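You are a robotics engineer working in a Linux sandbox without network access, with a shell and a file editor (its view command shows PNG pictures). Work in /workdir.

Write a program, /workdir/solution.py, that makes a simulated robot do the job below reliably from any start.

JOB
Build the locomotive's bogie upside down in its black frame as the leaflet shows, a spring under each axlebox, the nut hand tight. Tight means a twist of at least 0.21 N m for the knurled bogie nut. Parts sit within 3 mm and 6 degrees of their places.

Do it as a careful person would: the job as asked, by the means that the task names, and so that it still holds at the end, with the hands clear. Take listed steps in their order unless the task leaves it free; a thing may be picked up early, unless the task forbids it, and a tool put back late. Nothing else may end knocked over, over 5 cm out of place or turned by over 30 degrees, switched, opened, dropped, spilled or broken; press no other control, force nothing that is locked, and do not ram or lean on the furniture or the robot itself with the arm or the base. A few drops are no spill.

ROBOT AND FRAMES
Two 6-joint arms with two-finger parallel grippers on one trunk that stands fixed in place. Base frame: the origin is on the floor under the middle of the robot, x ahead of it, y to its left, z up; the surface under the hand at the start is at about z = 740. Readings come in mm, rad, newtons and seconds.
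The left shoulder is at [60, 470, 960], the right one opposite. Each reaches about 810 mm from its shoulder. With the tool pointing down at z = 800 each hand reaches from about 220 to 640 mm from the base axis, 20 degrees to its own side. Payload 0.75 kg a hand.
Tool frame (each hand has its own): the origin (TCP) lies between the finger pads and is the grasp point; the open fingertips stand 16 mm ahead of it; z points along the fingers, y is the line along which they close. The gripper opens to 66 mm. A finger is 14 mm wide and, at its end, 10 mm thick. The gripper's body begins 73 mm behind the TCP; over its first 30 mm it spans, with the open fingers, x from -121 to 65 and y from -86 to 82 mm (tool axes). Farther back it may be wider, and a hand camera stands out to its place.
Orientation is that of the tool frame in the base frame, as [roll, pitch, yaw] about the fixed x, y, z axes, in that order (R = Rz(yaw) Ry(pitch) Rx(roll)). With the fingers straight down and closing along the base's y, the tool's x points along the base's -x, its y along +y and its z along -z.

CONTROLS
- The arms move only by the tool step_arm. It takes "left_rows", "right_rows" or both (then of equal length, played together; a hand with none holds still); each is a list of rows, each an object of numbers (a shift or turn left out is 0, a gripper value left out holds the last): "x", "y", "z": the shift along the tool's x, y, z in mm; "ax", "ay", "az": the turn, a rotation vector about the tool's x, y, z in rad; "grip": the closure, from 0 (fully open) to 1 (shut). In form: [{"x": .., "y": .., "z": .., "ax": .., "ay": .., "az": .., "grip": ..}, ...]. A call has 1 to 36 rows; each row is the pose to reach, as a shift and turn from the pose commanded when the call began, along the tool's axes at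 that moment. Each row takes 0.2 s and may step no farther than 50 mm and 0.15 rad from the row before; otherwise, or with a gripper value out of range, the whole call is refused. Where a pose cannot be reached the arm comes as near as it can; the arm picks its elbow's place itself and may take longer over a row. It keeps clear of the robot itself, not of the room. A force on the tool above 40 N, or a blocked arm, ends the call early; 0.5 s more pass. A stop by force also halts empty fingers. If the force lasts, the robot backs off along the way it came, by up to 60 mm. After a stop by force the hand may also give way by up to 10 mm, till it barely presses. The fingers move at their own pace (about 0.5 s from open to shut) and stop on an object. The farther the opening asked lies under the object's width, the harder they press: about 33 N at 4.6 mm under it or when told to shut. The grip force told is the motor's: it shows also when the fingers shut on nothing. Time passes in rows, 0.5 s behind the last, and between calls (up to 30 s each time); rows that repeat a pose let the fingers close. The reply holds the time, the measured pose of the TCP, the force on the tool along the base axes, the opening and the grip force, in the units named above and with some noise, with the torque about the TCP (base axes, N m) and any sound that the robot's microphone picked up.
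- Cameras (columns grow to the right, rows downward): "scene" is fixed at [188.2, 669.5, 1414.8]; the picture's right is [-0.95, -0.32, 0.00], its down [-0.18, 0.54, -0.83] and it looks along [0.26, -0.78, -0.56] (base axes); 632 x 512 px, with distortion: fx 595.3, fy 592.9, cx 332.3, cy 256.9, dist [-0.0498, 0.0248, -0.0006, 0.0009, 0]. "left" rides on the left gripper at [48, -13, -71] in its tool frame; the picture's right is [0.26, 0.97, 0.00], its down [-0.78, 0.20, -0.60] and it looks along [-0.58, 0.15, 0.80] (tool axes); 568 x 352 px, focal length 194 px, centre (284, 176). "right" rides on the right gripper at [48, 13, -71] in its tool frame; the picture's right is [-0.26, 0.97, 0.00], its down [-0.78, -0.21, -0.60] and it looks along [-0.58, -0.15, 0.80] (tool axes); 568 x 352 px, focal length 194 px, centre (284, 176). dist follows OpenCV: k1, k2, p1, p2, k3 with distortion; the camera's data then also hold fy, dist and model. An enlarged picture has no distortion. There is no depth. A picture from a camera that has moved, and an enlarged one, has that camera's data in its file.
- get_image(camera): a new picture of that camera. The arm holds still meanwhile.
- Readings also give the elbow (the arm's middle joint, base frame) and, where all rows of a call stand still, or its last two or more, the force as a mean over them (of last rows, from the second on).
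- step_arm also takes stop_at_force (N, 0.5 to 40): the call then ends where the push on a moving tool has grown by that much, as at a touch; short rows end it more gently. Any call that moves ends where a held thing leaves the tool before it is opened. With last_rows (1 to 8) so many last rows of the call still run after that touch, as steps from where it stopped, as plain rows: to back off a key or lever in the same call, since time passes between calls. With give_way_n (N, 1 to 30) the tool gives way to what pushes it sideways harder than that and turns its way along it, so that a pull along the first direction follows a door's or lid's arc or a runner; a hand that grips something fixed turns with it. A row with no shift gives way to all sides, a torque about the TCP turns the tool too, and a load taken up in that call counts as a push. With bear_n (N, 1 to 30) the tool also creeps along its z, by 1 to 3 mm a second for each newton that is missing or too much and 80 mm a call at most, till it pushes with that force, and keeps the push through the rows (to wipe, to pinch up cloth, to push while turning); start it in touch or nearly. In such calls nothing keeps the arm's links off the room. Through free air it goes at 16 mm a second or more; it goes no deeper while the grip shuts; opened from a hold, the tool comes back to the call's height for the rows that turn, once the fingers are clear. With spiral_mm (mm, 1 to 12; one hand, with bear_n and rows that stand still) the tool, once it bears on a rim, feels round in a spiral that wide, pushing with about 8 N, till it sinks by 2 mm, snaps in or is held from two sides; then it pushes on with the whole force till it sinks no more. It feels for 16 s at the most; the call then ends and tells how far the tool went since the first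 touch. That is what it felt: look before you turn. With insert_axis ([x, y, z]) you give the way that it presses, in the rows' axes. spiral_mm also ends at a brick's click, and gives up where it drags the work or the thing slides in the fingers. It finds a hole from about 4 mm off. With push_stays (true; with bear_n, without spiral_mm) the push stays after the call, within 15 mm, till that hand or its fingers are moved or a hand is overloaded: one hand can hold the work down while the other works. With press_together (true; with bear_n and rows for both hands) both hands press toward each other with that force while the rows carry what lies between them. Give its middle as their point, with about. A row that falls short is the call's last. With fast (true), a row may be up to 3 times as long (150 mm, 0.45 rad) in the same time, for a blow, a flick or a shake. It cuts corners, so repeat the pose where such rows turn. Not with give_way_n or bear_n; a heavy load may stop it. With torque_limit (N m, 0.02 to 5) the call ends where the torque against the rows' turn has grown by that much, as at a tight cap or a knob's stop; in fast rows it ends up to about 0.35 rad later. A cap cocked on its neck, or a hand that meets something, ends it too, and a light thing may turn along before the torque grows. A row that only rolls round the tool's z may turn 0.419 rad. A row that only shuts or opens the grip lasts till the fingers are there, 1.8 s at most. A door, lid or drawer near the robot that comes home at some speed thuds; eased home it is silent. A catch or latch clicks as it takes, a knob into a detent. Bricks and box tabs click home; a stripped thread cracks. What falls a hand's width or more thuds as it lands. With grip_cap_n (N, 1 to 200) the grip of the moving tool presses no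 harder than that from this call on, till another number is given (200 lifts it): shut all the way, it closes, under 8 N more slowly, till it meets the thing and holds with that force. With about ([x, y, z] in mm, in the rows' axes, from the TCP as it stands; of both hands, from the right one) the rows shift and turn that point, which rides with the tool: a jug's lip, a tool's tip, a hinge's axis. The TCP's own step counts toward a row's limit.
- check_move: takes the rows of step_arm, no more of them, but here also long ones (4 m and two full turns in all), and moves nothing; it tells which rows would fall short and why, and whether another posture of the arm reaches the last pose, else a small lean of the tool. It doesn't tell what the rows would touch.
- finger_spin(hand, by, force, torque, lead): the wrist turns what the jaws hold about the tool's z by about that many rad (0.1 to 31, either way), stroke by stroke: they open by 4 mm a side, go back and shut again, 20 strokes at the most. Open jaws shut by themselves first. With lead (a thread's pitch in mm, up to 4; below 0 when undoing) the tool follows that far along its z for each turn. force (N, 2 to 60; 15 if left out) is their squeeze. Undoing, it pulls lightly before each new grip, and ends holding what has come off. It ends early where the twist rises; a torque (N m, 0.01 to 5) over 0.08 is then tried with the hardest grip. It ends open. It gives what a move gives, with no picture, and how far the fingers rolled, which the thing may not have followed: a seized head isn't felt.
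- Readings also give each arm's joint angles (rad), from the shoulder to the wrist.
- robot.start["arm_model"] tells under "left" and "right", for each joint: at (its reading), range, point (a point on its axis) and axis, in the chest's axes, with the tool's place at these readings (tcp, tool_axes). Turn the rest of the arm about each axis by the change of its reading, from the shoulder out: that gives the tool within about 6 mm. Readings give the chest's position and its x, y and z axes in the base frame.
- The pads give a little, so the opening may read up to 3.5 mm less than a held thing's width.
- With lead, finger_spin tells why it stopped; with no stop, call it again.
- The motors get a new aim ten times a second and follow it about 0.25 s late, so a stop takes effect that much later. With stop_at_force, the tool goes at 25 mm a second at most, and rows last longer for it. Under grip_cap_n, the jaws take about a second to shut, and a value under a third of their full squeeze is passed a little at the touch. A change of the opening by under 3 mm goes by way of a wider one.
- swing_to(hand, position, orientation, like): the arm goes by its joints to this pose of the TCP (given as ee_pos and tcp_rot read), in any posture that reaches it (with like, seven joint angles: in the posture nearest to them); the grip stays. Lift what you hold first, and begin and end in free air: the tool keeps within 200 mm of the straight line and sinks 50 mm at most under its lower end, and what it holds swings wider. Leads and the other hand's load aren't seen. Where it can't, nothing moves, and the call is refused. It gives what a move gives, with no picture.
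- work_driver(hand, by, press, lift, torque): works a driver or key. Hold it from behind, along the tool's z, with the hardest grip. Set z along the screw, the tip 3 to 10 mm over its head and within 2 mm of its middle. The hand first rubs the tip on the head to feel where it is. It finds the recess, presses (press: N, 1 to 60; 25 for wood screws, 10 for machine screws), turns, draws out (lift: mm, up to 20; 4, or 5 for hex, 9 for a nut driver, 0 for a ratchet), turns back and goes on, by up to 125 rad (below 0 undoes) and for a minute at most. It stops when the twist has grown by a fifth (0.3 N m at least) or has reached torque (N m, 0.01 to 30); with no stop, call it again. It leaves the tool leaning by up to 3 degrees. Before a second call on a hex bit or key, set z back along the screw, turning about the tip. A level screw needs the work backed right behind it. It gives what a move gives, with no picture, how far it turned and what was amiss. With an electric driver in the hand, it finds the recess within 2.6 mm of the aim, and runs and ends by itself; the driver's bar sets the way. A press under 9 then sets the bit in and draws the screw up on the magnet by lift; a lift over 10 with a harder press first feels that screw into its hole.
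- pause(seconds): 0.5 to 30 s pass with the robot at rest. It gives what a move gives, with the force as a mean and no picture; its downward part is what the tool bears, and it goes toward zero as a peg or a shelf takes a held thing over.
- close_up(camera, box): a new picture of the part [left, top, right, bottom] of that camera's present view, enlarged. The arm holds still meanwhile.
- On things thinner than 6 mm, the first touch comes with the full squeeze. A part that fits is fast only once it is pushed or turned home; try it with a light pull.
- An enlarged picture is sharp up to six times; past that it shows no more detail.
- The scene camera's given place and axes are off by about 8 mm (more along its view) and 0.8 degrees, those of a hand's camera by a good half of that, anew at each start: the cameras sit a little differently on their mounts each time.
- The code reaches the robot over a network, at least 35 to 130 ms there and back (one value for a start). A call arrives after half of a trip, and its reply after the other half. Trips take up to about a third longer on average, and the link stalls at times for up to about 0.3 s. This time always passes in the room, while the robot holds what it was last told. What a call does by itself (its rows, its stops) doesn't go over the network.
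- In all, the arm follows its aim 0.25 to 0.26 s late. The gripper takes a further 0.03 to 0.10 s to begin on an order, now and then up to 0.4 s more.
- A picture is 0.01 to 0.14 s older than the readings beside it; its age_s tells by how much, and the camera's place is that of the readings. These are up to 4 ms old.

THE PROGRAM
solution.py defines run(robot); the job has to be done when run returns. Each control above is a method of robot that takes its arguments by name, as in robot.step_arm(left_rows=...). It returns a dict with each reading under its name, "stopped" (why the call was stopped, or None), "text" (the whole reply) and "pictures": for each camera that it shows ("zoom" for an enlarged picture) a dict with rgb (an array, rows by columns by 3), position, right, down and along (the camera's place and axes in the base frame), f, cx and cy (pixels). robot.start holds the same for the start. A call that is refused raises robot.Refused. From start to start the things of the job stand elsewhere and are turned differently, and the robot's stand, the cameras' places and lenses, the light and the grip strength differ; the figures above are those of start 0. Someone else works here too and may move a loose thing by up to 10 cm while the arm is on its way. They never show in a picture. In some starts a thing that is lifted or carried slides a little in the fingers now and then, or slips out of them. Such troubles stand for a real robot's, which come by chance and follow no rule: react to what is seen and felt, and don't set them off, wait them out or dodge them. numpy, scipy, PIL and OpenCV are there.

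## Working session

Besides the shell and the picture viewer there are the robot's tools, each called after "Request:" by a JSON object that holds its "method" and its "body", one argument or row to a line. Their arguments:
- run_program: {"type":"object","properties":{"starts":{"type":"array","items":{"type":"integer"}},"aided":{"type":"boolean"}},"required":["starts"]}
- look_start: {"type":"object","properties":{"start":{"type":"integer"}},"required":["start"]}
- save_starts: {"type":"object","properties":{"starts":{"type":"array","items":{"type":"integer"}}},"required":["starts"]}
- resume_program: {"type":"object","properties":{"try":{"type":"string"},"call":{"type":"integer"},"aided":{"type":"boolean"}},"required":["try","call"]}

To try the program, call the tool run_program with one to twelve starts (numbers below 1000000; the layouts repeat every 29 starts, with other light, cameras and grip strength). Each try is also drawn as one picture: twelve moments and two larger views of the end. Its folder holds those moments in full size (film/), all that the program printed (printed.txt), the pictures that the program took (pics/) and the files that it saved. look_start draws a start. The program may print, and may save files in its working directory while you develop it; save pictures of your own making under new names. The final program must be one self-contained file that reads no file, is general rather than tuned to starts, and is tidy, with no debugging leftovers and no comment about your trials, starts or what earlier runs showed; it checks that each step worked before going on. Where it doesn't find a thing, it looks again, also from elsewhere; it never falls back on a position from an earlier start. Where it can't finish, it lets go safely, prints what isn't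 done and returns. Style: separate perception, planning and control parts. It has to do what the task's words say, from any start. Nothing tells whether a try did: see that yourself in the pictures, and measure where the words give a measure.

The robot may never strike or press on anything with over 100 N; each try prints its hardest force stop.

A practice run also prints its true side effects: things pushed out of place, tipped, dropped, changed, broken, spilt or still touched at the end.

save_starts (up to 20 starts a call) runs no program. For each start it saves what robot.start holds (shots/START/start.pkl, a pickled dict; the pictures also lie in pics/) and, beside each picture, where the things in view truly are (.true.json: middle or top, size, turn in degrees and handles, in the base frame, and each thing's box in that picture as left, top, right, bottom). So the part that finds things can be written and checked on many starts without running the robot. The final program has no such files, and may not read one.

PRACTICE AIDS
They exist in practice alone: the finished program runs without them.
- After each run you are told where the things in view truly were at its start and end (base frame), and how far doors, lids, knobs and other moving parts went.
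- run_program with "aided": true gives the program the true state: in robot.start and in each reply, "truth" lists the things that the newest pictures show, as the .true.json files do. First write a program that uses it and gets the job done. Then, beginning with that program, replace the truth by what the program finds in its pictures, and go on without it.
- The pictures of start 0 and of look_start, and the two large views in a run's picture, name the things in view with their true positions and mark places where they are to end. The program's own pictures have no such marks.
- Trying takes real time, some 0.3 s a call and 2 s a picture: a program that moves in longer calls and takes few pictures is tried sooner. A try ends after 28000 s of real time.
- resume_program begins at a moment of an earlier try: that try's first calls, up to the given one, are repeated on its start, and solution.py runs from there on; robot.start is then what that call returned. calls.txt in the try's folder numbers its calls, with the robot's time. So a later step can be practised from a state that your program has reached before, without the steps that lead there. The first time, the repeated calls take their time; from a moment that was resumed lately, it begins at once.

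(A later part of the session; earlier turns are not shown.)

```bash
cd /workdir && cat src/a_geom.py src/b_shapes.py
```

```text
import copy
import functools
import itertools
import math

import cv2
import numpy as np
from scipy.ndimage import map_coordinates
from scipy.optimize import least_squares
from scipy.spatial import ConvexHull
from scipy.spatial.transform import Rotation

# ======================================================================================
# Geometry helpers (mm, rad; a pose is a 4 x 4 matrix)
# ======================================================================================

EX, EY, EZ = np.eye(3)
rad = math.radians


def vec(*values):
    return np.array(values, float)


def norm(v):
    return float(np.linalg.norm(v))


def unit(v):
    v = np.asarray(v, float)
    return v / np.maximum(np.linalg.norm(v, axis=-1, keepdims=True), 1e-12)


def turn(rotvec):
    return cv2.Rodrigues(np.asarray(rotvec, float))[0]


def turn_of(matrix):
    return Rotation.from_matrix(matrix[:3, :3]).as_rotvec()


def rot_x(a):
    c, s = math.cos(a), math.sin(a)
    return np.array([[1, 0, 0], [0, c, -s], [0, s, c]])


def rot_y(a):
    c, s = math.cos(a), math.sin(a)
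    return np.array([[c, 0, s], [0, 1, 0], [-s, 0, c]])


def rot_z(a):
    c, s = math.cos(a), math.sin(a)
    return np.array([[c, -s, 0], [s, c, 0], [0, 0, 1]])


def pose(position=(0, 0, 0), rotation=None):
    matrix = np.eye(4)
    matrix[:3, 3] = position
    if rotation is not None:
        matrix[:3, :3] = rotation
    return matrix


def inverse(p):
    return pose(-p[:3, :3].T @ p[:3, 3], p[:3, :3].T)


def apply(p, points):
    return np.asarray(points, float) @ p[:3, :3].T + p[:3, 3]


def shifted(p, shift):
    return pose(p[:3, 3] + shift, p[:3, :3])


def nudged(p, step):
    """The pose shifted by step[:3] and turned about its own origin by step[3:] (outer axes)."""
    return pose(p[:3, 3] + step[:3], turn(step[3:]) @ p[:3, :3])


def difference(a, b):
    """The step that takes pose b to pose a."""
    return np.r_[a[:3, 3] - b[:3, 3], turn_of(a[:3, :3] @ b[:3, :3].T)]


def blend(a, b, share):
    return nudged(a, share * difference(b, a))


def angle_between(a, b):
    return math.acos(max(-1.0, min(1.0, float(unit(a) @ unit(b)))))


def swing(a, b):
    """The shortest rotation that takes direction a to direction b."""
    axis = np.cross(a, b)
    if norm(axis) < 1e-9:
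        axis = np.cross(a, EX if abs(unit(a)[0]) < 0.9 else EY)
    return turn(unit(axis) * angle_between(a, b))


def wrap(angle):
    return (angle + math.pi) % (2 * math.pi) - math.pi


def circle(radius, count):
    a = np.arange(count) * 2 * math.pi / count
    return np.c_[np.cos(a), np.sin(a), np.zeros(count)] * radius


def corners(low, high):
    return np.array([[x, y, z] for x in (low[0], high[0]) for y in (low[1], high[1])
                     for z in (low[2], high[2])], float)


class Shape:
    """A rigid thing made of convex solids, with the edges that a camera sees on it."""

    SKIN = 0.25

    def __init__(self, spacing):
        self.spacing = spacing
        self.hulls, self.planes, self.barrels = [], [], []
        self.points, self.tangents = np.zeros((0, 3)), np.zeros((0, 3))

    def line(self, a, b):
        a, b = np.asarray(a, float), np.asarray(b, float)
        count = max(1, round(norm(b - a) / self.spacing))
        self.curve(a + np.outer((np.arange(count) + 0.5) / count, b - a), np.tile(b - a, (count, 1)))

    def curve(self, points, tangents):
        self.points = np.vstack([self.points, points])
        self.tangents = np.vstack([self.tangents, unit(tangents)])

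    def ring(self, radius, place):
        points = circle(radius, max(12, round(2 * math.pi * radius / self.spacing)))
        self.curve(apply(place, points), np.cross(EZ, points) @ place[:3, :3].T)

    def solid(self, points, edges=True):
        hull = ConvexHull(points)
        self.hulls.append(hull.points[hull.vertices])
        self.planes.append(np.unique(hull.equations.round(6), axis=0))
        for face, neighbours in enumerate(hull.neighbors if edges else ()):
            for corner, other in enumerate(neighbours):
                if other > face and hull.equations[face, :3] @ hull.equations[other, :3] < 0.95:
                    self.line(*hull.points[np.delete(hull.simplices[face], corner)])

    def box(self, low, high, edges=True):
        self.solid(corners(low, high), edges)

    def lathe(self, profile, place=np.eye(4), rings=None):
        """A convex body of revolution about the z of place; profile lists (radius, z)."""
        self.solid(apply(place, np.vstack([circle(r, 16) + z * EZ for r, z in profile])), edges=False)
        for index in range(len(profile)) if rings is None else rings:
            self.ring(profile[index][0], place @ pose(profile[index][1] * EZ))
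        for (r0, z0), (r1, z1) in zip(profile, profile[1:]):
            count = round(abs(z1 - z0) / self.spacing)
            if count and abs(r1 - r0) < 0.2 * abs(z1 - z0):
                share = (np.arange(count) + 0.5) / count
                self.barrels.append((place, r0 + share * (r1 - r0), z0 + share * (z1 - z0)))

    def finish(self):
        """Pack the solids and drop the edges that lie inside the body or flat in its surface."""
        self.plane_counts = np.array([len(p) for p in self.planes])
        self.packed = np.stack([np.resize(p, (self.plane_counts.max(), 4)) for p in self.planes], 1).astype(np.float32)
        self.middles = np.array([hull.mean(0) for hull in self.hulls])
        self.radii = np.array([np.linalg.norm(hull - hull.mean(0), axis=1).max() for hull in self.hulls])
        self.vertices = np.vstack(self.hulls)
        self.low, self.high = self.vertices.min(0), self.vertices.max(0)
        self.box_corners, self.radius = corners(self.low, self.high), np.linalg.norm(self.vertices, axis=1).max()
        side = unit(np.cross(self.tangents, vec(0.31, 0.53, 0.79)))
        other = np.cross(self.tangents, side)
        filled = sum((self.distance(self.points + 0.2 * (c * side + s * other)) < 0).astype(int)
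                     for c, s, _ in circle(1.0, 24))
        straight = np.abs(self.tangents).max(1) > 0.9999
        keep = (filled < 23) & ~(straight & (abs(filled - 12) <= 1))
        self.points, self.tangents = self.points[keep], self.tangents[keep]
        return self

    def heights(self, points, chosen=slice(None)):
        """Each point's height over each plane of each chosen solid, as [plane, solid, point]."""
        planes = self.packed[:self.plane_counts[chosen].max(), chosen]
        flat = planes.reshape(-1, 4)
        return (flat[:, :3] @ np.asarray(points, np.float32).T + flat[:, 3:]).reshape(*planes.shape[:2], -1)

    def distance(self, points):
        """A lower bound of each point's distance from the body (below zero inside)."""
        return self.heights(points).max(0).min(0)

    def hides(self, points, eye, grown=-SKIN):
        """Which of the points the body hides from the eye."""
        rays, offsets = unit(points - eye), self.middles - eye
        apart = np.arccos(np.clip((rays @ unit(offsets).T).max(0, initial=-1), -1, 1))
        chosen = apart < np.arcsin(np.minimum((self.radii + 1) / np.linalg.norm(offsets, axis=1), 1)) + 0.01
        if not chosen.any():
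            return np.zeros(len(points), bool)
        start = self.heights(points, chosen) - grown
        slope = self.heights([eye], chosen) - grown - start
        with np.errstate(divide="ignore", invalid="ignore"):
            share = -start / slope
        enter = np.where(slope < 0, share, 0).max(0)
        leave = np.where(slope >= 0, share, 1).min(0)
        return (np.minimum(leave, 1) > np.maximum(enter, 0)).any(0)

    def outline(self, eye):
        """Points and tangents of the edges and contours seen from the eye (own axes)."""
        points, tangents = [self.points], [self.tangents]
        for place, radii, heights in self.barrels:
            local = place[:3, :3].T @ (eye - place[:3, 3])
            reach, bearing = math.hypot(local[0], local[1]), math.atan2(local[1], local[0])
            if reach > 1.05 * radii.max():
                for a in (bearing + np.arccos(radii / reach), bearing - np.arccos(radii / reach)):
                    points.append(apply(place, np.c_[radii * np.cos(a), radii * np.sin(a), heights]))
                    tangents.append(np.tile(place[:3, 2], (len(radii), 1)))
        points, tangents = np.vstack(points), np.vstack(tangents)
        seen = ~self.hides(points, eye)
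        return points[seen], tangents[seen]


class Group:
    """Bodies (shape, pose) that a camera sees as one."""

    def __init__(self, bodies):
        self.bodies = bodies

    def outline(self, eye):
        outlines = []
        for index, (shape, place) in enumerate(self.bodies):
            points, tangents = shape.outline(apply(inverse(place), eye))
            points, tangents = apply(place, points), tangents @ place[:3, :3].T
            for other, where in self.bodies[:index] + self.bodies[index + 1:]:
                seen = ~other.hides(apply(inverse(where), points), apply(inverse(where), eye))
                points, tangents = points[seen], tangents[seen]
            outlines.append(np.c_[points, tangents])
        return np.hsplit(np.vstack(outlines), 2)

# ======================================================================================
# The things of the job and the hand, as shapes
# ======================================================================================

TABLE = 740.0
BOARD_HALF, MAT_HALF, BOARD_HEIGHT = vec(135.0, 180.0), vec(130.0, 175.0), 10.0
KEEP_PLATE_REST, WASHER_REST = vec(38, -95, 24), vec(-100, -90, 20)
PLATE_TOP, SLOT_FLOOR, STUD_TOP = 52.0, 14.0, 78.0
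SLOTS = [(x, y) for x in (60.0, -60.0) for y in (30.0, -30.0)]
TIP, PAD_X = 16.0, 3.8


def board_shape():
    """The parts board; only the rim of its green mat counts as an edge."""
    shape = Shape(3.0)
    shape.box((*-BOARD_HALF, 0), (*BOARD_HALF, BOARD_HEIGHT), edges=False)
    shape.finish()
    mat = [(x * MAT_HALF[0], y * MAT_HALF[1], BOARD_HEIGHT) for x, y in ((1, 1), (-1, 1), (-1, -1), (1, -1))]
    for a, b in zip(mat, mat[1:] + mat[:1]):
        shape.line(a, b)
    return shape


def rim_shape():
    """The board's wooden border."""
    shape = Shape(50.0)
    for side in (vec(1, 1, 1), vec(-1, -1, 1)):
        shape.box(side * (MAT_HALF[0], -BOARD_HALF[1], 0), side * (*BOARD_HALF, BOARD_HEIGHT))
        shape.box(side * (-BOARD_HALF[0], MAT_HALF[1], 0), side * (*BOARD_HALF, BOARD_HEIGHT))
    return shape.finish()


def fixtures_shape():
    """The wooden stands, rails and pegs on the board."""
    shape = Shape(3.0)
    for side in (1, -1):
        shape.box((18, -103 + 30 * side, 10), (78, -87 + 30 * side, 20))
        for y in (20, 125):
            shape.box((53 + 30 * side, y - 12, 10), (63 + 30 * side, y + 12, 46))
            for prong in (1, -1):
                shape.box((53 + 30 * side, y + 5.7 * prong, 46), (63 + 30 * side, y + 12 * prong, 53))
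    for y in (-35, 25, 85, 145):
        shape.lathe([(3.6, 10), (3.6, 16)], pose((-100, y, 0)))
    shape.lathe([(7, 10), (7, 18)], pose((*WASHER_REST[:2], 0)))
    shape.lathe([(3.5, 18), (3.5, 24)], pose((*WASHER_REST[:2], 0)))
    return shape.finish()


def frame_shape():
    shape, top, floor = Shape(1.5), PLATE_TOP - 0.3, SLOT_FLOOR - 0.3
    for side in (1, -1):
        inner, outer = 24.05 * side, 35.85 * side
        shape.box((-91.6, inner, 0.4), (91.6, outer, floor))
        shape.box((-48.4, inner, floor), (48.4, outer, top))
        shape.box((84.2 * side, -24.05, 0.4), (91.6 * side, 24.05, 16.7))
        shape.lathe([(2.6, top), (2.6, 57), (1.5, 59)], pose((0, 30 * side, 0)), rings=[2])
        for end in (1, -1):
            shape.box((71.6 * end, inner, floor), (91.6 * end, outer, top))
            shape.lathe([(3.7, floor), (3.7, 19), (2.3, 21)], pose((60 * end, 30 * side, 0)), rings=[2])
    shape.box((-21.9, -24.05, 0.4), (21.9, 24.05, 21.4))
    shape.lathe([(4, 21.4), (4, STUD_TOP - 1.5), (2.6, STUD_TOP)], rings=[2])
    return shape.finish()


def spring_shape():
    shape = Shape(0.5)
    shape.lathe([(5.5, -7), (5.85, -6), (5.85, 6), (5.5, 7)], rings=[0, 3])
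    for z in (-7, 7):
        shape.ring(4.5, pose(z * EZ))
    return shape.finish()


def axlebox_shape():
    shape, wide, inner, groove = Shape(0.7), 9.3, 6.6, 5.35
    arc = [(groove * math.cos(a), 4.9 - groove * math.sin(a)) for a in np.linspace(0, math.pi / 2, 6)]
    for side in (1, -1):
        for (x0, z0), (x1, z1) in zip(arc, arc[1:]):
            shape.solid([(side * x, y, z) for y in (-wide, wide)
                         for x, z in ((x0, z0), (x1, z1), (x0, -10.99), (x1, -10.99))], edges=False)
            for y in (-wide, wide):
                shape.line((side * x0, y, z0), (side * x1, y, z1))
        shape.solid([(side * x, y, z) for y in (-inner, inner) for x, z in
                     ((groove, -11), (8.7, -11), (10.9, -7), (10.9, 10.5), (groove + 1.3, 10.5), (groove, 8))])
        for face in (1, -1):
            shape.solid([(side * x, face * y, z) for x in (groove, 15)
                         for y, z in ((wide, -11), (inner + 1.5, -11), (inner, -7), (inner, 11), (wide, 11))])
        shape.line((-groove, side * wide, -11), (groove, side * wide, -11))
    return shape.finish()


def wheel_set_shape():
    """The axle lies along z."""
    shape = Shape(2.0)
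    shape.lathe([(6.5, -15.6), (6.5, 15.6)])
    for side in (pose(), pose(rotation=rot_x(math.pi))):
        shape.lathe([(5, 16.6), (5, 42)], side, rings=[])
        shape.lathe([(39, 42), (39, 44.1)], side)
        shape.lathe([(36.7, 44.1), (36, 53)], side, rings=[1])
        for z in (42, 53):
            shape.ring(30.6, side @ pose(z * EZ))
    return shape.finish()


def keep_plate_shape():
    shape = Shape(1.5)
    shape.box((-22, -36, -4), (22, 36, 4))
    shape.ring(4.35, pose(4 * EZ))
    for side in (1, -1):
        shape.ring(2.8, pose((0, 30 * side, 4)))
        for end in (1, -1):
            shape.box((22 * end, 24 * side, -4), (88 * end, 36 * side, -0.6))
    return shape.finish()


def washer_shape():
    shape = Shape(0.7)
    shape.lathe([(11.3, -2), (11.3, 2)])
    for z in (-2, 2):
        shape.ring(4.8, pose(z * EZ))
    return shape.finish()


def nut_shape():
    shape = Shape(0.8)
    shape.lathe([(13.5, -3), (13.9, -2.5), (13.9, 8.5), (13.5, 9)], rings=[0, 3])
    shape.lathe([(8.7, -9), (8.7, -3)], rings=[0])
    for z in (-9, 9):
        shape.ring(4.9, pose(z * EZ))
    return shape.finish()


@functools.lru_cache(maxsize=None)
def fingers(gap):
    """Both fingers in the tool's axes; the edges are those that stand out against the ground."""
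    shape = Shape(0.5)
    blade = ([(x, y, TIP) for x in (-1.18, 8.83) for y in (0, 1.8)]
             + [(x, y, -40) for x in (-21.33, 19.8) for y in (5.67, 27.1)])
    root = [(x, y, z) for y in (6.5, 32) for x, z in
            ((-21.3, -40), (19, -38), (27, -47), (28.5, -54), (22, -62), (20, -86), (-27, -86), (-27, -56))]
    edges = [((-0.5, 0, TIP), (8.2, 0, TIP)), ((-1.5, 0.1, 15), (-9.8, 2.43, -8)), ((9, 2.25, 15), (12.75, 10.84, -4))]
    for side in (vec(1, 1, 1), vec(1, -1, 1)):
        for points in (blade, root):
            shape.solid((points + gap / 2 * EY) * side, edges=False)
        for edge in edges:
            shape.line(*(edge + gap / 2 * EY) * side)
    return shape.finish()


BOARD, RIM, FIXTURES = board_shape(), rim_shape(), fixtures_shape()


class Kind:
    """A sort of part.

    rests lists the ways it can lie, the wanted one first: the part's axis that then points up, and
    the span of turns on the table that look different. twins are the turns that leave it the same.
    """

    def __init__(self, name, shape, material, count, weight, rests, twins):
        self.name, self.shape, self.material, self.count = name, shape, material, count
        self.weight, self.rests = weight, rests
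        self.twins = np.array([pose(rotation=twin) for twin in twins])

    def lying(self, up, yaw):
        return rot_z(yaw) @ swing(up, EZ)

    def rest_of(self, place):
        """The index of the rest that the pose is nearest to, the part's axis for it, and the tilt from it."""
        ups = np.array([self.twins[:, :3, :3] @ up for up, _ in self.rests])
        level = ups @ place[2, :3]
        index, twin = np.unravel_index(level.argmax(), level.shape)
        return index, ups[index, twin], math.acos(min(1.0, level[index, twin]))


HALF, WHOLE = math.pi, 2 * math.pi
TWOFOLD = [np.eye(3), rot_z(HALF)]
ROUND = [rot_z(rad(a)) for a in range(0, 360, 15)]
ROUND_BOTH_WAYS = ROUND + [twin @ rot_x(HALF) for twin in ROUND]

FRAME = Kind("frame", frame_shape(), "red", 1, 10.0, [(EZ, HALF)], TWOFOLD)
SPRING = Kind("spring", spring_shape(), "steel", 4, 0.0, [(EZ, 0), (EX, HALF)], ROUND_BOTH_WAYS)
AXLEBOX = Kind("axlebox", axlebox_shape(), "bronze", 4, 0.5, [(EZ, HALF), (EY, WHOLE), (EX, WHOLE), (-EZ, HALF)], TWOFOLD)
WHEEL_SET = Kind("wheel set", wheel_set_shape(), "green", 2, 4.2, [(EX, HALF), (EZ, 0)], ROUND_BOTH_WAYS)
KEEP_PLATE = Kind("keep plate", keep_plate_shape(), "steel", 1, 2.2, [(EZ, HALF), (-EZ, HALF)], TWOFOLD)
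WASHER = Kind("washer", washer_shape(), "steel", 1, 0.1, [(EZ, 0)], ROUND_BOTH_WAYS)
NUT = Kind("nut", nut_shape(), "brass", 1, 0.6, [(EZ, 0), (EX, WHOLE), (-EZ, 0)], ROUND)
LARGE, SMALL = (FRAME, WHEEL_SET, KEEP_PLATE), (SPRING, AXLEBOX, WASHER, NUT)
```

```bash
cd /workdir && cat src/c_vision.py src/d_calib.py
```

```text
# ======================================================================================
# Perception: pictures, and fitting a shape's edges to them
# ======================================================================================

class View:
    """One picture, with the pose of its camera (x right, y down, z ahead)."""

    def __init__(self, picture, camera):
        self.f, self.centre = picture["f"], vec(picture["cx"], picture["cy"]) - 0.5
        self.camera, self.screens = camera, []
        self.show(picture["rgb"])

    def show(self, rgb):
        self.rgb, self.size, self.maps = rgb, vec(rgb.shape[1], rgb.shape[0]), None
        self.tone = cv2.GaussianBlur(np.log(rgb.astype(np.float32) + 25), (0, 0), 0.9)

    def showing(self, image, blur):
        """The same view with the edges of another, single-channel image."""
        view = copy.copy(self)
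        view.tone, view.maps = cv2.GaussianBlur(np.dstack([image] * 3).astype(np.float32), (0, 0), blur), None
        return view

    def cut(self, point, half, grain):
        """The part of the view within half (mm) of the point, at no less than grain (mm) a pixel."""
        scale = self.scale_at(point)
        low = np.clip(self.project(point) - half * scale, 0, self.size - 24).astype(int)
        high = np.clip(self.project(point) + half * scale, low + 24, self.size).astype(int)
        factor = min(1.0, 1 / (grain * scale))
        view = copy.copy(self)
        view.show(cv2.resize(self.rgb[low[1]:high[1], low[0]:high[0]], None, fx=factor, fy=factor, interpolation=cv2.INTER_AREA))
        view.f, view.centre = self.f * factor, (self.centre - low + 0.5) * factor - 0.5
        return view

    def screened(self, bodies):
        """The same view, knowing that these bodies (shape, pose) hide what lies behind them."""
        view = copy.copy(self)
        view.screens = self.screens + [(shape, place, -0.3) for shape, place in bodies]
        return view

    def scale_at(self, point):
        return self.f / max(self.local(point)[2], 20.0)

    def chroma(self):
        """Each pixel's log ratios of red to green and of green to blue."""
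        return -np.diff(np.log(cv2.GaussianBlur(self.rgb.astype(np.float32), (0, 0), 1.1) + 4), axis=2)

    @property
    def eye(self):
        return self.camera[:3, 3]

    def local(self, points):
        return (np.asarray(points, float) - self.eye) @ self.camera[:3, :3]

    def project(self, points):
        local = self.local(points)
        return self.centre + self.f * local[..., :2] / np.maximum(local[..., 2:], 1.0)

    def rays(self, pixels):
        flat = (np.asarray(pixels, float) - self.centre) / self.f
        return unit(np.concatenate([flat, np.ones(flat.shape[:-1] + (1,))], -1)) @ self.camera[:3, :3].T

    def on_level(self, pixels, height):
        rays = self.rays(pixels)
        return self.eye + rays * ((height - self.eye[2]) / np.minimum(rays[..., 2:], -1e-3))

    def sees(self, points, border=3):
        """Which points lie in the picture and behind none of its screens (shape, pose, margin)."""
        pixels = self.project(points)
        seen = (self.local(points)[:, 2] > 5) & ((pixels > border) & (pixels < self.size - 1 - border)).all(1)
        for shape, place, margin in self.screens:
            if seen.any():
                back = inverse(place)
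                seen[seen] = ~shape.hides(apply(back, points[seen]), apply(back, self.eye), margin)
        return seen

    def sample(self, image, pixels):
        grid = np.asarray(pixels, np.float32)
        return cv2.remap(image, grid[..., 0], grid[..., 1], cv2.INTER_LINEAR, borderMode=cv2.BORDER_REPLICATE)

    def edges_of(self, shape, place):
        """The shape's visible edge points: in space, in the picture, and their normals there."""
        points, tangents = shape.outline(apply(inverse(place), self.eye))
        points, tangents = apply(place, points), tangents @ place[:3, :3].T
        seen = self.sees(points)
        points, tangents = points[seen], tangents[seen]
        pixels = self.project(points)
        along = self.project(points + 0.1 * tangents) - pixels
        scale = 0.1 * self.f / self.local(points)[:, 2]
        keep = np.linalg.norm(along, axis=1) > 0.3 * scale
        along = unit(along[keep])
        return points[keep], pixels[keep], np.c_[-along[:, 1], along[:, 0]]

    def contrast(self, pixels, normals, reach):
        """How strongly the picture changes across each edge point, at each offset within reach."""
        offsets = np.arange(-reach - 2, reach + 3)
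        line = pixels[:, None] + offsets[None, :, None] * normals[:, None]
        along = 1.5 * np.c_[normals[:, 1], -normals[:, 0]][:, None]
        ahead, behind = self.sample(self.tone, line + along), self.sample(self.tone, line - along)
        profile = (ahead + behind + self.sample(self.tone, line)) / 3
        across = np.linalg.norm(profile[:, 2:] - profile[:, :-2], axis=2) / 2
        lengthwise = np.linalg.norm(ahead - behind, axis=2)[:, 1:-1] / 3
        return np.maximum(across - lengthwise, 0)

    def nearest_edges(self, pixels, normals, reach):
        """For each point, the offset of the likeliest edge along its normal and its weight."""
        strength = self.contrast(pixels, normals, reach)
        before, here, after = strength[:, :-2], strength[:, 1:-1], strength[:, 2:]
        offsets = np.arange(-reach, reach + 1)
        weight = here ** 2 / (here ** 2 + EDGE_CONTRAST ** 2)
        merit = np.sqrt(here) * weight * (here >= before) * (here > after) * np.exp(-1.5 * (offsets / reach) ** 2)
        rows, best = np.arange(len(pixels)), merit.argmax(1)
        b, h, a = before[rows, best], here[rows, best], after[rows, best]
        fine = np.clip(0.5 * (a - b) / np.maximum(2 * h - a - b, 1e-6), -0.5, 0.5)
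        return offsets[best] + fine, weight[rows, best] * (merit[rows, best] > 0)

    def pixel_rates(self, points, normals):
        """How each point's pixel moves along its normal as the point moves in space."""
        local = self.local(points)
        rates = np.c_[normals, -(normals * local[:, :2]).sum(1) / local[:, 2]] * (self.f / local[:, 2:])
        return rates @ self.camera[:3, :3].T


EDGE_CONTRAST = 0.03


def spread(shift, angle):
    """The information matrix of a pose known to these deviations (each a number or three)."""
    return np.diag(1 / np.r_[np.ones(3) * shift, np.ones(3) * angle] ** 2)


class Fit:
    """A fitted pose, the share of the shape's edges that the pictures bear out, and their number."""

    def __init__(self, place, score, count, information=None):
        self.pose, self.score, self.count, self.information = place, score, count, information
        self.flat = False


def fit_edges(shape, place, views, prior, reaches=(8, 5, 3, 3, 2), expected=None):
    """Move the shape till its edges lie on those of the views; prior ties it to the expected pose."""
    expected = place if expected is None else expected
    score, count, information = 0.0, 0, np.zeros((6, 6))
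    for reach in reaches:
        rates, offsets, weights = [np.zeros((0, 6))], [np.zeros(0)], [np.zeros(0)]
        for view in views:
            points, pixels, normals = view.edges_of(shape, place)
            if len(points):
                offset, weight = view.nearest_edges(pixels, normals, reach)
                rate = view.pixel_rates(points, normals)
                rates.append(np.c_[rate, np.cross(points - place[:3, 3], rate)])
                offsets.append(offset)
                weights.append(weight)
        rates, offsets, weights = np.vstack(rates), np.concatenate(offsets), np.concatenate(weights)
        if len(offsets) < 8:
            return Fit(place, 0.0, 0, information)
        pull, step = prior @ difference(expected, place), np.zeros(6)
        for width in (0.6 * reach, 0.45 * reach, 0.35 * reach):
            robust = weights / (1 + ((offsets - rates @ step) / width) ** 2) ** 2
            weighted = rates * (robust / (1.5 * max(width, 1.0)) ** 2)[:, None]
            information = weighted.T @ rates
            step = np.linalg.solve(information + prior, weighted.T @ offsets + pull)
        place = nudged(place, step)
        score = float(np.mean(weights * np.exp(-0.5 * ((offsets - rates @ step) / 1.2) ** 2)))
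        count = len(offsets)
    return Fit(place, score, count, information)


def slide_search(shape, place, view, reach, most=300):
    """The shape slid across the view, by up to reach pixels, to where most edges bear it out."""
    points, pixels, normals = view.edges_of(shape, place)
    if len(points) < 8:
        return Fit(place, 0.0, 0)
    pick = np.linspace(0, len(points) - 1, min(most, len(points))).astype(int)
    maps = edge_maps(view)
    bins = np.round(np.arctan2(normals[pick, 1], normals[pick, 0]) / math.pi * len(maps)).astype(int) % len(maps)
    reach = min(int(reach), EDGE_MAP_RIM)
    total = np.zeros((2 * reach + 1, 2 * reach + 1), np.float32)
    for (u, v), index in zip(np.round(pixels[pick]).astype(int) + EDGE_MAP_RIM, bins):
        total += maps[index][v - reach:v + reach + 1, u - reach:u + reach + 1]
    v, u = np.unravel_index(total.argmax(), total.shape)
    middle = points.mean(0)
    ray = view.rays(view.project(middle) + vec(u - reach, v - reach))
    shift = view.eye + ray * norm(middle - view.eye) - middle
    return Fit(shifted(place, shift), float(total[v, u]) / len(pick), len(points))


EDGE_MAP_RIM = 160


def edge_maps(view, count=12):
    """For each edge direction, how near each pixel is to a clear edge of that direction."""
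    if view.maps is None:
        gx, gy = cv2.Sobel(view.tone, -1, 1, 0) / 8, cv2.Sobel(view.tone, -1, 0, 1) / 8
        xx, xy, yy = (cv2.GaussianBlur((a * b).sum(2), (0, 0), 0.8) for a, b in ((gx, gx), (gx, gy), (gy, gy)))
        power = np.sqrt((xx - yy) ** 2 + 4 * xy ** 2)
        weight = power / (power + (1.5 * EDGE_CONTRAST) ** 2)
        direction = 0.5 * np.arctan2(2 * xy, xx - yy)
        view.maps = []
        for index in range(count):
            agree = weight * np.exp(-(np.sin(direction - index * math.pi / count) / 0.3) ** 2)
            agree = cv2.GaussianBlur(cv2.dilate(agree.astype(np.float32), np.ones((3, 3))), (0, 0), 1.0)
            view.maps.append(np.pad(agree, EDGE_MAP_RIM))
    return view.maps


# ======================================================================================
# Perception: where the hands and their cameras truly are
# ======================================================================================

def flat_pose(x, y, yaw):
    return pose((x, y, TABLE), rot_z(yaw))


def yaw_of(place):
    return math.atan2(place[1, 0], place[0, 0])


def greenness(view):
    return view.tone[..., 1] - view.tone[..., 0]


def spot_board(view):
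    """A first guess of the board's pose: where a mat-sized patch of green lies on the table."""
    cell, rim = 5.0, 20.0
    x, y = np.meshgrid(np.arange(50, 1000, cell), np.arange(-600, 600, cell), indexing="ij")
    ground = np.dstack([x, y, np.full(x.shape, TABLE + BOARD_HEIGHT)])
    green = (greenness(view) > 0.06) & (np.abs(view.tone[..., 2] - view.tone[..., 1]) < 0.17)
    votes = view.sample(np.where(green, 1, -0.7).astype(np.float32), view.project(ground))
    votes *= view.sees(ground.reshape(-1, 3)).reshape(x.shape)
    u, v = np.meshgrid(*[np.arange(-250, 251, cell)] * 2, indexing="ij")
    guesses = []
    for yaw in np.radians(np.arange(-90, 90, 6)):
        outside = (np.abs(np.dstack([u, v]) @ rot_z(yaw)[:2, :2]) - MAT_HALF).max(2)
        pattern = np.where(outside < 0, 1, np.where(outside < rim, -1.5, 0)).astype(np.float32)
        match = cv2.filter2D(votes, -1, pattern, borderType=cv2.BORDER_CONSTANT) / (outside < 0).sum()
        best = np.unravel_index(match.argmax(), match.shape)
        guesses.append(Fit(flat_pose(x[best], y[best], yaw), float(match[best]), 0))
    return max(guesses, key=lambda guess: guess.score)


def fit_board(view, guess, rough):
    view = view.showing(greenness(view), 0.3)
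    if not rough:
        return fit_edges(BOARD, guess, [view], spread(20, 0.1), (4, 3, 2, 2))
    starts = [slide_search(BOARD, nudged(guess, np.r_[0, 0, 0, tilt]), view, 25).pose
              for tilt in (0 * EX, 0.07 * EX, -0.07 * EX, 0.07 * EY, -0.07 * EY)]
    return max((fit_edges(BOARD, start, [view], spread(30, 0.1), (16, 12, 9, 6, 4, 3, 2, 2)) for start in starts),
               key=lambda fit: fit.score)


def fit_fingers(views):
    shape, tool = fingers(round(views[0].gap)), views[0].tool
    bare = [copy.copy(view) for view in views]
    for view in bare:
        view.screens = []
    fits = [fit_edges(shape, slide_search(shape, tool, view, 70).pose, bare, spread(10, 0.01), (24, 16, 10, 6, 4, 3, 2))
            for view in bare]
    return max(fits, key=lambda fit: fit.score)


class Calibration:
    """Finds the joints' offsets and the cameras' mounts from sightings of things that lie flat."""

    def __init__(self, arms):
        self.arms = arms
        self.sightings, self.things = [], {}
        self.values = np.zeros((len(arms), 12))

    def add(self, arm, view, fit, name=None):
        """Note a fit of the named thing; without a name it is one of the arm's own fingers."""
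        lever = np.eye(6)
        lever[:3, 3:] = np.cross(fit.pose[:3, 3] - view.eye, np.eye(3))
        wobble = lever @ np.linalg.inv(spread(0.3, 0.001) if name else spread(0.05, 0.001)) @ lever.T
        doubt = np.linalg.inv(fit.information + spread(100, 1)) + wobble
        weight = np.linalg.cholesky(np.linalg.inv(doubt)).T
        self.sightings.append((self.arms.index(arm), view.joints, view.camera, fit.pose, weight, name))
        if name and name not in self.things:
            self.things[name] = vec(*fit.pose[:2, 3], yaw_of(fit.pose))

    def misfits(self, values, things):
        mounts = [nudged(arm.nominal_mount, v[6:]) for arm, v in zip(self.arms, values)]
        rows = []
        for index, joints, camera, seen, weight, name in self.sightings:
            thing = np.eye(4)
            if name:
                thing = inverse(self.arms[index].chain.tool(joints + values[index, :6])) @ flat_pose(*things[name])
            rows.append(weight @ difference(camera @ inverse(mounts[index]) @ thing, seen))
        return np.array(rows)

    def solve(self):
        count, usual = self.values.size, np.r_[[rad(2.5)] * 6, [3.5] * 3, [rad(0.5)] * 3]

        def unpack(x):
            return x[:count].reshape(-1, 12), dict(zip(self.things, x[count:].reshape(-1, 3)))

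        def residuals(x):
            rows = self.misfits(*unpack(x))
            rows /= (1 + (rows ** 2).sum(1, keepdims=True) / 30) ** 0.25
            return np.r_[rows.ravel(), (unpack(x)[0] / usual).ravel()]

        start = np.concatenate([self.values.ravel(), *self.things.values()])
        self.values, self.things = unpack(least_squares(residuals, start, x_scale="jac", max_nfev=12).x)
        for arm, v in zip(self.arms, self.values):
            arm.offsets, arm.mount = v[:6].copy(), nudged(arm.nominal_mount, v[6:])
        return np.linalg.norm(self.misfits(self.values, self.things), axis=1)
```

```bash
cd /workdir && cat src/d_scene.py src/d_stock.py
```

```text
# ======================================================================================
# Perception: the table, and the parts on it
# ======================================================================================

GRID_LOW, CELL = vec(120.0, -760.0), 2.0
GRID = np.dstack(np.meshgrid(np.arange(GRID_LOW[0], 940, CELL), np.arange(GRID_LOW[1], 640, CELL), indexing="ij"))


def at(grid, points):
    """The values of a map of the table under the points."""
    cells = ((np.asarray(points)[..., :2] - GRID_LOW) / CELL + 0.5).astype(np.int32)
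    return grid[np.clip(cells[..., 0], 0, grid.shape[0] - 1), np.clip(cells[..., 1], 0, grid.shape[1] - 1)]


def disc(radius):
    return cv2.getStructuringElement(cv2.MORPH_ELLIPSE, (2 * round(radius) + 1,) * 2)


def patches(mask, least):
    """The connected patches of the mask that have at least so many cells: their mask and middles."""
    _, labels, stats, middles = cv2.connectedComponentsWithStats(mask.astype(np.uint8))
    large = [index for index in np.argsort(-stats[:, cv2.CC_STAT_AREA])
             if index and stats[index, cv2.CC_STAT_AREA] >= least]
    return np.isin(labels, large), middles[large]


def closed(mask, radius):
    return cv2.morphologyEx(mask.astype(np.uint8), cv2.MORPH_CLOSE, disc(radius)) > 0


def silhouettes(view, bodies, margin=0):
    """The pixels that the bodies (shape, pose) cover, widened by margin pixels."""
    mask = np.zeros(view.rgb.shape[:2], np.uint8)
    for shape, place in bodies:
        for hull in shape.hulls:
            points = apply(place, hull)
            points = points[view.local(points)[:, 2] > 1]
            if len(points) > 2:
                cv2.fillConvexPoly(mask, cv2.convexHull(view.project(points).round().astype(np.int32)), 1)
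    return cv2.dilate(mask, disc(margin)) > 0


def own_fingers(view):
    return [(fingers(round(view.gap)), view.tool)]


HOLDERS = {WASHER: (WASHER_REST, 4.0), KEEP_PLATE: (KEEP_PLATE_REST, 30.0)}


class Ground:
    """The table top as many wide views show it: the board, bare wood, and what stands about."""

    LEAFLET_SLOPE, LEAFLET_TOP, OTHER_PARTS_TOP, CLOTH_TOP = 2.1, 280.0, 122.0, 78.0

    def __init__(self, board, views):
        self.board = board
        self.outside = outside = self.beyond_board(GRID)
        red, green, blue = np.moveaxis(self.mosaic(views), -1, 0)
        wood = patches((red - blue > 0.4) & (red - green > 0.15) & (green > -0.15), 3000 / CELL ** 2)[0]
        table = cv2.morphologyEx(wood.astype(np.uint8), cv2.MORPH_CLOSE, np.ones((1, round(400 / CELL) + 1)))
        paper = patches((blue > 0.35) & (red - blue < 0.45) & (outside > 12), 12000 / CELL ** 2)[0]
        depth = np.cumsum(np.maximum.accumulate(closed(paper, 14 / CELL), 0), 0) * CELL
        self.clutter = np.minimum(self.LEAFLET_SLOPE * depth + 10, self.LEAFLET_TOP) * (depth > 0)
        greenish = (red - green < 0.09) & (green > -0.3) & (outside > 30) & (depth == 0)
        cloth = closed(patches(greenish & (green - blue > 0.15), 4000 / CELL ** 2)[0], 20 / CELL)
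        mat = patches(greenish & (np.abs(green - blue) < 0.1) & ~cloth, 400 / CELL ** 2)[0]
        other_board = np.zeros(mat.shape, np.uint8)
        for outline in cv2.findContours(closed(mat, 25 / CELL).astype(np.uint8), cv2.RETR_EXTERNAL, cv2.CHAIN_APPROX_NONE)[0]:
            if cv2.contourArea(outline) > 8000 / CELL ** 2:
                cv2.fillConvexPoly(other_board, cv2.boxPoints(cv2.minAreaRect(outline)).astype(np.int32), 1)
        self.clutter = np.max([self.clutter, self.CLOTH_TOP * cloth, BOARD_HEIGHT * cv2.dilate(other_board, disc(3)),
                               self.OTHER_PARTS_TOP * cv2.erode(other_board, disc(18 / CELL))], 0)
        self.canopy = cv2.dilate(np.where(self.clutter > 0, TABLE + self.clutter, 0).astype(np.float32), disc(4 / CELL))
        self.open = (np.maximum.accumulate(table, 0) > 0) & (self.clutter == 0)
        self.room = cv2.distanceTransform(self.open.astype(np.uint8), cv2.DIST_L2, 3) * CELL
        bare = GRID[wood & (outside > 10) & (outside < 50)][::20]
        bare = np.c_[bare, np.full(len(bare), TABLE)]
        self.wood = {side: np.median(np.vstack([view.sample(view.chroma(), view.project(bare)[None])[0][view.sees(bare)]
                                                for view in views if view.side == side]), 0)
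                     for side in {view.side for view in views}}

    def mosaic(self, views):
        """The median colour of each spot of the table, as a log ratio to the colour of the mat."""
        points = np.dstack([GRID[::2, ::2], np.full(GRID[::2, ::2].shape[:2], TABLE + 4)])
        on_mat, layers = self.beyond_board(points) < -15, []
        for view in views:
            pixels = view.project(points)
            clear = np.pad(~silhouettes(view, own_fingers(view), 8)[2:-2, 2:-2], 2).astype(np.float32)
            seen, tone = view.sample(clear, pixels) > 0.9, view.sample(view.tone, pixels)
            if (seen & on_mat).sum() > 800:
                layers.append(np.where(seen[..., None], tone - np.median(tone[seen & on_mat], 0), np.inf))
        layers = np.sort(layers, 0)
        middle = np.take_along_axis(layers, np.isfinite(layers).sum(0, keepdims=True) // 2, 0)[0]
        return cv2.resize(np.nan_to_num(middle, posinf=-2), GRID.shape[1::-1], interpolation=cv2.INTER_NEAREST)

    def pixels_of(self, material, view):
        """Which pixels show the material, by their colour against that of the table."""
        red, yellow = np.moveaxis(view.chroma() - self.wood[view.side], -1, 0)
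        if material == "bronze":
            return (red > np.where(silhouettes(view, [(BOARD, self.board)]), -0.13, 0.035)) & (np.abs(yellow - red) < 0.16)
        return {"steel": (yellow < -0.14) & (red > -0.28) & (red < 0.1) & (view.rgb[..., 1] > 55),
                "brass": (yellow - red > 0.12) & (red > -0.2) & (yellow > 0) | (view.rgb[..., 1] > 235),
                "red": red - yellow > 0.55,
                "green": (yellow - red > 0.7) & (red < -0.4)}[material]

    def beyond_board(self, points):
        """How far outside the board's outline the points lie (below zero: on it)."""
        return (np.abs((points[..., :2] - self.board[:2, 3]) @ self.board[:2, :2]) - BOARD_HALF).max(-1)

    def level(self, points):
        return TABLE + BOARD_HEIGHT * (self.beyond_board(points) < 0)

    def downhill(self, point):
        """The outward direction of the board's nearest edge."""
        local = apply(inverse(self.board), point)[:2]
        axis = np.argmax(np.abs(local) - BOARD_HALF)
        return self.board[:3, axis] * np.sign(local[axis])

    def float_of(self, shape, place):
        """How high the shape hangs over the table and the board."""
        points = apply(place, shape.vertices)
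        return float((points[:, 2] - self.level(points)).min())

    def lay(self, kind, place, eye):
        """The pose moved along the line of sight till the part lies on its holder, the board or the table."""
        ray, points = unit(place[:3, 3] - eye), apply(place, kind.shape.vertices)

        def at_height(height):
            return shifted(place, ray * (TABLE + height - points[:, 2].min()) / min(ray[2], -0.2))

        if kind in HOLDERS:
            middle, reach = HOLDERS[kind]
            held = at_height(middle[2] + kind.shape.low[2])
            if norm((held[:3, 3] - apply(self.board, middle))[:2]) < reach:
                return held
        table, board = at_height(0), at_height(BOARD_HEIGHT)
        doubts = [abs(self.float_of(kind.shape, p)) + 0.01 * norm(p[:3, 3] - place[:3, 3]) for p in (table, board)]
        leaning = kind.rest_of(place)[2] > rad(14)
        return table if doubts[0] < doubts[1] + 2 * (self.beyond_board(board[:3, 3]) > 2) + 4 * leaning else board

    def is_even(self, kind, place):
        """Whether nothing under the part could tilt it."""
        middle, radius = place[:3, 3], kind.shape.radius
        return abs(self.beyond_board(middle)) > radius + 2 and FIXTURES.distance([apply(inverse(self.board), middle)])[0] > radius


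class Part:
    """One thing on the table, with its latest fit."""

    def __init__(self, kind, fit):
        self.kind, self.pose, self.score = kind, fit.pose, fit.score
        self.seat, self.failed_picks = None, []

    @property
    def margin(self):
        return self.score - SURE[self.kind]

    @property
    def body(self):
        return self.kind.shape, self.pose

    @property
    def middle(self):
        return self.pose[:3, 3]

    @property
    def box(self):
        return apply(self.pose, self.kind.shape.box_corners + 6 * np.sign(self.kind.shape.box_corners))

    @property
    def surroundings(self):
        reach = 1.3 * self.kind.shape.radius + 14
        return self.middle + corners((-reach, -reach, 0), (reach, reach, 0))


LYING_FLAT, LEANING = spread((15, 15, 0.1), (0.003, 0.003, 0.3)), spread((15, 15, 0.3), 0.25)
ANY_POSE = spread((15, 15, 6), 0.25)


def levelled(kind, place):
    up = place[:3, :3] @ kind.rest_of(place)[1]
    return pose(place[:3, 3], swing(up, EZ) @ place[:3, :3])


def fit_lying(kind, place, view, ground):
    """Fit the part as lying flat, or as leaning where the ground and the picture speak for that."""
    shape = kind.shape
    if kind is WHEEL_SET:
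        return fit_edges(shape, place, [view], ANY_POSE, (5, 4, 3, 3, 2, 2))
    flat = Fit(levelled(kind, place), 0.0, 0)
    for reaches in ((5, 4), (3, 2, 2)):
        flat = fit_edges(shape, ground.lay(kind, flat.pose, view.eye), [view], LYING_FLAT, reaches)
    flat.flat = True
    if kind is FRAME or ground.is_even(kind, flat.pose):
        return flat
    leaning = Fit(place, 0.0, 0)
    for reaches in ((5, 4), (3, 3), (2, 2)):
        leaning = fit_edges(shape, ground.lay(kind, leaning.pose, view.eye), [view], LEANING, reaches)
    return leaning if leaning.score > flat.score + 0.05 and kind.rest_of(leaning.pose)[2] > rad(4) else flat


def best_slides(shape, guesses, view, reach, count):
    """The guesses that the view bears out best, when each may be off by reach (mm)."""
    pixels = reach * view.scale_at(guesses[0][:3, 3])
    slid = [slide_search(shape, guess, view, pixels, 120) for guess in guesses]
    usual = np.percentile([fit.count for fit in slid], 80) + 1
    return sorted(slid, key=lambda fit: -fit.score * min(1.0, fit.count / usual) ** 0.5)[:count]


def find_large(kind, view, ground, explained):
    """Fits of a frame, wheel set or keep plate at the unexplained patches of its colour."""
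    least, height, anchors, score, count = {FRAME: (90, 18, (0 * EX, 88 * EX, -88 * EX), 0.62, 900),
                                            WHEEL_SET: (45, 45, (47 * EZ, -47 * EZ), 0.5, 550),
                                            KEEP_PLATE: (600, 22, (0 * EX,), 0.68, 700)}[kind]
    axes = [kind.lying(kind.rests[0][0], yaw) for yaw in np.arange(0, HALF, rad(9))]
    for pixel in patches(closed(ground.pixels_of(kind.material, view) & ~explained, 1), least)[1][:8]:
        spot = view.on_level(pixel, TABLE + height)
        if at(ground.open, spot) and norm(spot - view.eye) < 520 and ground.beyond_board(spot) < 420:
            slid = best_slides(kind.shape, [pose(spot - a @ anchor, a) for a in axes for anchor in anchors], view, 25, 2)
            fit = max((fit_lying(kind, guess.pose, view, ground) for guess in slid), key=lambda fit: fit.score)
            if fit.score > score and fit.count > count:
                yield fit


def spots_of(kind, view, ground, explained):
    """Places on the table where the view shows an island of the kind's material, of about its size."""
    scale = view.scale_at(view.on_level(view.size / 2, TABLE))
    mask, size = ground.pixels_of(kind.material, view), 0.42 * kind.shape.radius * scale
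    expanse = patches(mask, 12 * (kind.shape.radius * scale) ** 2)[0] if kind.material == "steel" else np.zeros_like(mask)
    mask = (mask & ~explained).astype(np.float32)
    density = cv2.GaussianBlur(mask * ~expanse, (0, 0), size) - 1.3 * cv2.blur(mask, (round(11 * size),) * 2)
    spots = []
    while density.max() > 0.2:
        v, u = np.unravel_index(density.argmax(), density.shape)
        cv2.circle(density, (int(u), int(v)), round(3 * size), 0, -1)
        spot = view.on_level(vec(u, v), TABLE + 14)
        if at(ground.open, spot) and ground.beyond_board(spot) < 380:
            spots.append(spot)
    return spots


def overlap(kind, place, view, mask, explained):
    """How well the part's outline and the pixels of its material agree, from 0 to 1."""
    inside = silhouettes(view, [(kind.shape, place)])
    scale = view.scale_at(place[:3, 3])
    around = cv2.dilate(inside.astype(np.uint8), disc(4 * scale)) > cv2.dilate(inside.astype(np.uint8), disc(0.6 * scale))
    shown = inside & (mask | ~explained)
    return float((mask & inside).sum() / (shown.sum() + (around & mask & ~explained).sum() + 0.2 * (inside & ~shown).sum() + 1))


def recognise(kind, view, spot, ground, bodies, known=None):
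    """The likeliest pose of a small part near the spot; its score weighs edges and colour.

    A pose that was known before, and the usual ways of lying, win over others that fit as well.
    """
    size = kind.shape.radius
    view = view.screened([body for body in bodies if body[0] is not RIM])
    coarse, fine = view.cut(spot, 2 * size + 8, size / 36), view.cut(spot, 2 * size + 8, size / 64)
    explained = silhouettes(fine, bodies + own_fingers(view), 1)
    mask = closed(ground.pixels_of(kind.material, fine), 0.8 * fine.scale_at(spot))
    hinge = np.cross(EZ, ground.downhill(spot))

    def judged(guess):
        start = fit_edges(kind.shape, ground.lay(kind, guess, view.eye), [coarse], LEANING, (4, 3)).pose
        fit = fit_lying(kind, start, fine, ground)
        fit.score *= min(1.0, fit.count / (0.6 * len(kind.shape.outline(apply(inverse(fit.pose), view.eye))[0])))
        fit.parts = fit.score, overlap(kind, fit.pose, fine, mask, explained)  # DEV
        fit.score = math.sqrt(fit.score * overlap(kind, fit.pose, fine, mask, explained))
        return fit

    def merit(fit):
        familiar = known is not None and norm(difference(aligned(kind, fit.pose, known), known)[3:]) < rad(12)
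        return fit.score + 0.02 * fit.flat + 0.04 * familiar - 0.05 * (kind.rest_of(fit.pose)[0] > 1)

    rounds = [(kind.rests[:1], (0,)), (kind.rests[1:], (0,))]
    if abs(ground.beyond_board(spot)) < size + 10:
        rounds.insert(1, (kind.rests[:1], (0.3, 0.55, 0.8)))
    best = Fit(pose(spot), 0.0, 0)
    if known is not None:
        best = max(judged(known), judged(best_slides(kind.shape, [known], coarse, 0.6 * size, 1)[0].pose), key=merit)
    for rests, tilts in rounds:
        if best.flat and best.score > 0.85:
            break
        guesses = [ground.lay(kind, pose(spot, turn(tilt * hinge) @ kind.lying(up, yaw)), view.eye)
                   for tilt in tilts for up, span in rests for yaw in np.arange(0, span + 0.01, rad(12.5))]
        for slid in best_slides(kind.shape, guesses, coarse, 0.6 * size + 3, 3) if guesses else ():
            best = max(best, judged(slid.pose), key=merit)
    return best

# ======================================================================================
# Perception: keeping track of the parts
# ======================================================================================

SURE = {FRAME: 0.55, WHEEL_SET: 0.45, KEEP_PLATE: 0.55, SPRING: 0.69, AXLEBOX: 0.62, WASHER: 0.74, NUT: 0.66}
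DOUBTFUL = 0.45
FRAME_NEARBY = spread((8, 8, 3), (0.012, 0.012, 0.08))


def turned_spread(axes, shift, angle):
    """Like spread, with the deviations given along the axes."""
    both = np.kron(np.eye(2), axes[:3, :3])
    return both @ spread(shift, angle) @ both.T


class Stock:
    """The parts as last seen, and the spots that may be parts."""

    def __init__(self, ground):
        self.ground, self.parts, self.doubts = ground, [], []

    def of(self, kind):
        return [part for part in self.parts if part.kind is kind]

    @property
    def frame(self):
        return self.of(FRAME)[0]

    def loose(self):
        return [part for part in self.parts if part.seat is None and part.kind is not FRAME]

    def missing(self):
        return [kind for kind in (*LARGE, WASHER, NUT, AXLEBOX, SPRING) if len(self.of(kind)) < kind.count]

    def room(self, *without):
        return Room(self.ground, [part.body for part in self.parts if part not in without])

    def bodies(self, *without):
        return self.room(*without).bodies + [(RIM, self.ground.board)]

    def move_frame(self, place):
        self.frame.pose = place
        for part in self.parts:
            if part.seat:
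                part.pose = place @ part.seat.pose

    def note(self, kind, fit):
        """Take a fit for a part if it is good and no better one stands in its place, else for a doubt."""
        part = Part(kind, fit)
        rivals = [other for other in self.parts if other.kind.shape.distance([apply(inverse(other.pose), part.middle)])[0] < 2.5]
        if fit.score < DOUBTFUL or any(other.kind in LARGE or other.seat or other.margin >= part.margin for other in rivals):
            return
        if part.margin < 0:
            self.doubts.append(part)
        else:
            self.parts = [other for other in self.parts if other not in rivals] + [part]

    def add_large(self, view):
        for kind in LARGE:
            if kind in self.missing():
                explained = silhouettes(view, own_fingers(view) + [part.body for part in self.parts], 4)
                for fit in find_large(kind, view, self.ground, explained):
                    if kind in self.missing() and all(norm(part.middle - fit.pose[:3, 3]) > 45 for part in self.of(kind)):
                        self.parts.append(Part(kind, fit))

    def triangulate(self, views):
        """Fit the large parts to all the views at once."""
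        for part in self.parts:
            showing = [view.screened(self.room(part).bodies) for view in views if view.sees(part.middle[None], 40)[0]]
            fit = fit_edges(part.kind.shape, part.pose, showing[::1 + len(showing) // 9], spread(15, 0.2), (6, 4, 3, 2, 2))
            log("large", part.kind.name, part.score, fit.score, fit.pose[:3, 3], fit.pose[:3, 3] - part.middle)  # DEV
            if part.kind is WHEEL_SET and fit.score > 0.4:
                part.pose = fit.pose

    def spots(self, kind, view):
        """Where the view shows what may be another part of the kind."""
        margin = 2 * view.scale_at(view.on_level(view.size / 2, TABLE))
        return spots_of(kind, view, self.ground, silhouettes(view, self.bodies() + own_fingers(view), margin))

    def refit(self, part, view):
        """The fit of a loose part near where it was last seen."""
        if part.kind in SMALL:
            return recognise(part.kind, view, part.middle, self.ground, self.bodies(part), part.pose)
        view, shape = view.screened(self.room(part).bodies), part.kind.shape
        starts = (part.pose, slide_search(shape, part.pose, view, 20 * view.scale_at(part.middle)).pose)
        starts = [fit_edges(shape, start, [view], spread((15, 15, 4), 0.15), (14, 10, 7)).pose for start in starts]
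        return max((fit_lying(part.kind, start, view, self.ground) for start in starts), key=lambda fit: fit.score)

    def hunt_frame(self, view):
        """The fit of the frame after it has been moved."""
        frame = self.frame
        guesses = [flat_pose(*frame.middle[:2] + (x, y), yaw_of(frame.pose) + yaw)
                   for x in (-70, 0, 70) for y in (-70, 0, 70) for yaw in np.radians(np.arange(-84, 85, 8))]
        guesses = [guess for guess in guesses if view.sees(guess[None, :3, 3] + 30 * EZ, 20)[0]] or [frame.pose]
        fits, before = [], frame.pose
        for slid in best_slides(FRAME.shape, guesses, view.screened([part.body for part in self.loose()]), 42, 4):
            self.move_frame(self.ground.lay(FRAME, slid.pose, view.eye))
            fits.append(self.refit_frame([view]))
        self.move_frame(before)
        return max(fits, key=lambda fit: fit.score * (fit.count > 300))

    def refit_frame(self, views):
        """The fit of the frame near where it was last seen; the first view is a wide one."""
        frame = self.frame
        views = [view.screened([part.body for part in self.loose()]) for view in views]
        riders = [part for part in self.parts if part.seat and part.kind is not SPRING]
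        wide = views[0].screened([part.body for part in riders])
        expected = flat_pose(*frame.middle[:2], yaw_of(frame.pose))
        fit = fit_edges(FRAME.shape, frame.pose, [wide], FRAME_NEARBY, (7, 5, 3, 2), expected)
        if fit.score < SURE[FRAME] + 0.1:
            slid = slide_search(FRAME.shape, frame.pose, wide, 25 * wide.scale_at(frame.middle)).pose
            fit = max(fit, fit_edges(FRAME.shape, slid, [wide], FRAME_NEARBY, (14, 10, 7, 5, 3, 2), expected), key=lambda fit: fit.score)
        whole = Group([(FRAME.shape, np.eye(4))] + [(part.kind.shape, part.seat.pose) for part in riders])
        fit.pose = fit_edges(whole, fit.pose, views, FRAME_NEARBY, (4, 3, 3), expected).pose
        return fit

    def fit_seated(self, part, view):
        """The fit of a part near where it should sit."""
        view = view.screened(self.room(part).bodies)
        fit = fit_edges(part.kind.shape, part.pose, [view], spread(3, 0.1), (10, 7, 5, 3, 3, 2))
        fit.pose = aligned(part.kind, fit.pose, part.pose)
        return fit


def fit_held(kind, view, grasp):
    """The fit of the part between the fingers, where it may have slid or swung from the planned grasp."""
    expected = view.tool @ inverse(grasp)
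    scale = view.scale_at(expected[:3, 3])
    reaches = [max(2, round(reach * min(scale, 6))) for reach in (2.5, 1.8, 1.2, 0.8, 0.5, 0.4)]
    if kind is SPRING:
        best = fit_edges(kind.shape, expected, [view], turned_spread(view.tool, (1.0, 0.4, 0.3), 0.01), reaches)
        best.pose = aligned(kind, best.pose, expected)
        return best
    prior = turned_spread(view.tool, (3, 0.4, 3), (0.02, 0.25, 0.02))
    best = fit_edges(kind.shape, expected, [view], prior, reaches)
    if best.score < 0.7:
        for x, z, angle in ((4, 0, 0), (-4, 0, 0), (0, 5, 0), (0, -5, 0), (0, 0, 0.3), (0, 0, -0.3), (0, 3, 0.6), (0, 3, -0.6)):
            start = nudged(expected, np.r_[view.tool[:3, :3] @ (x, 0, z), angle * view.tool[:3, 1]])
            fit = fit_edges(kind.shape, start, [view], prior, reaches, expected)
            best = fit if fit.score > best.score + 0.04 else best
    best.pose = aligned(kind, best.pose, expected)
    return best
```

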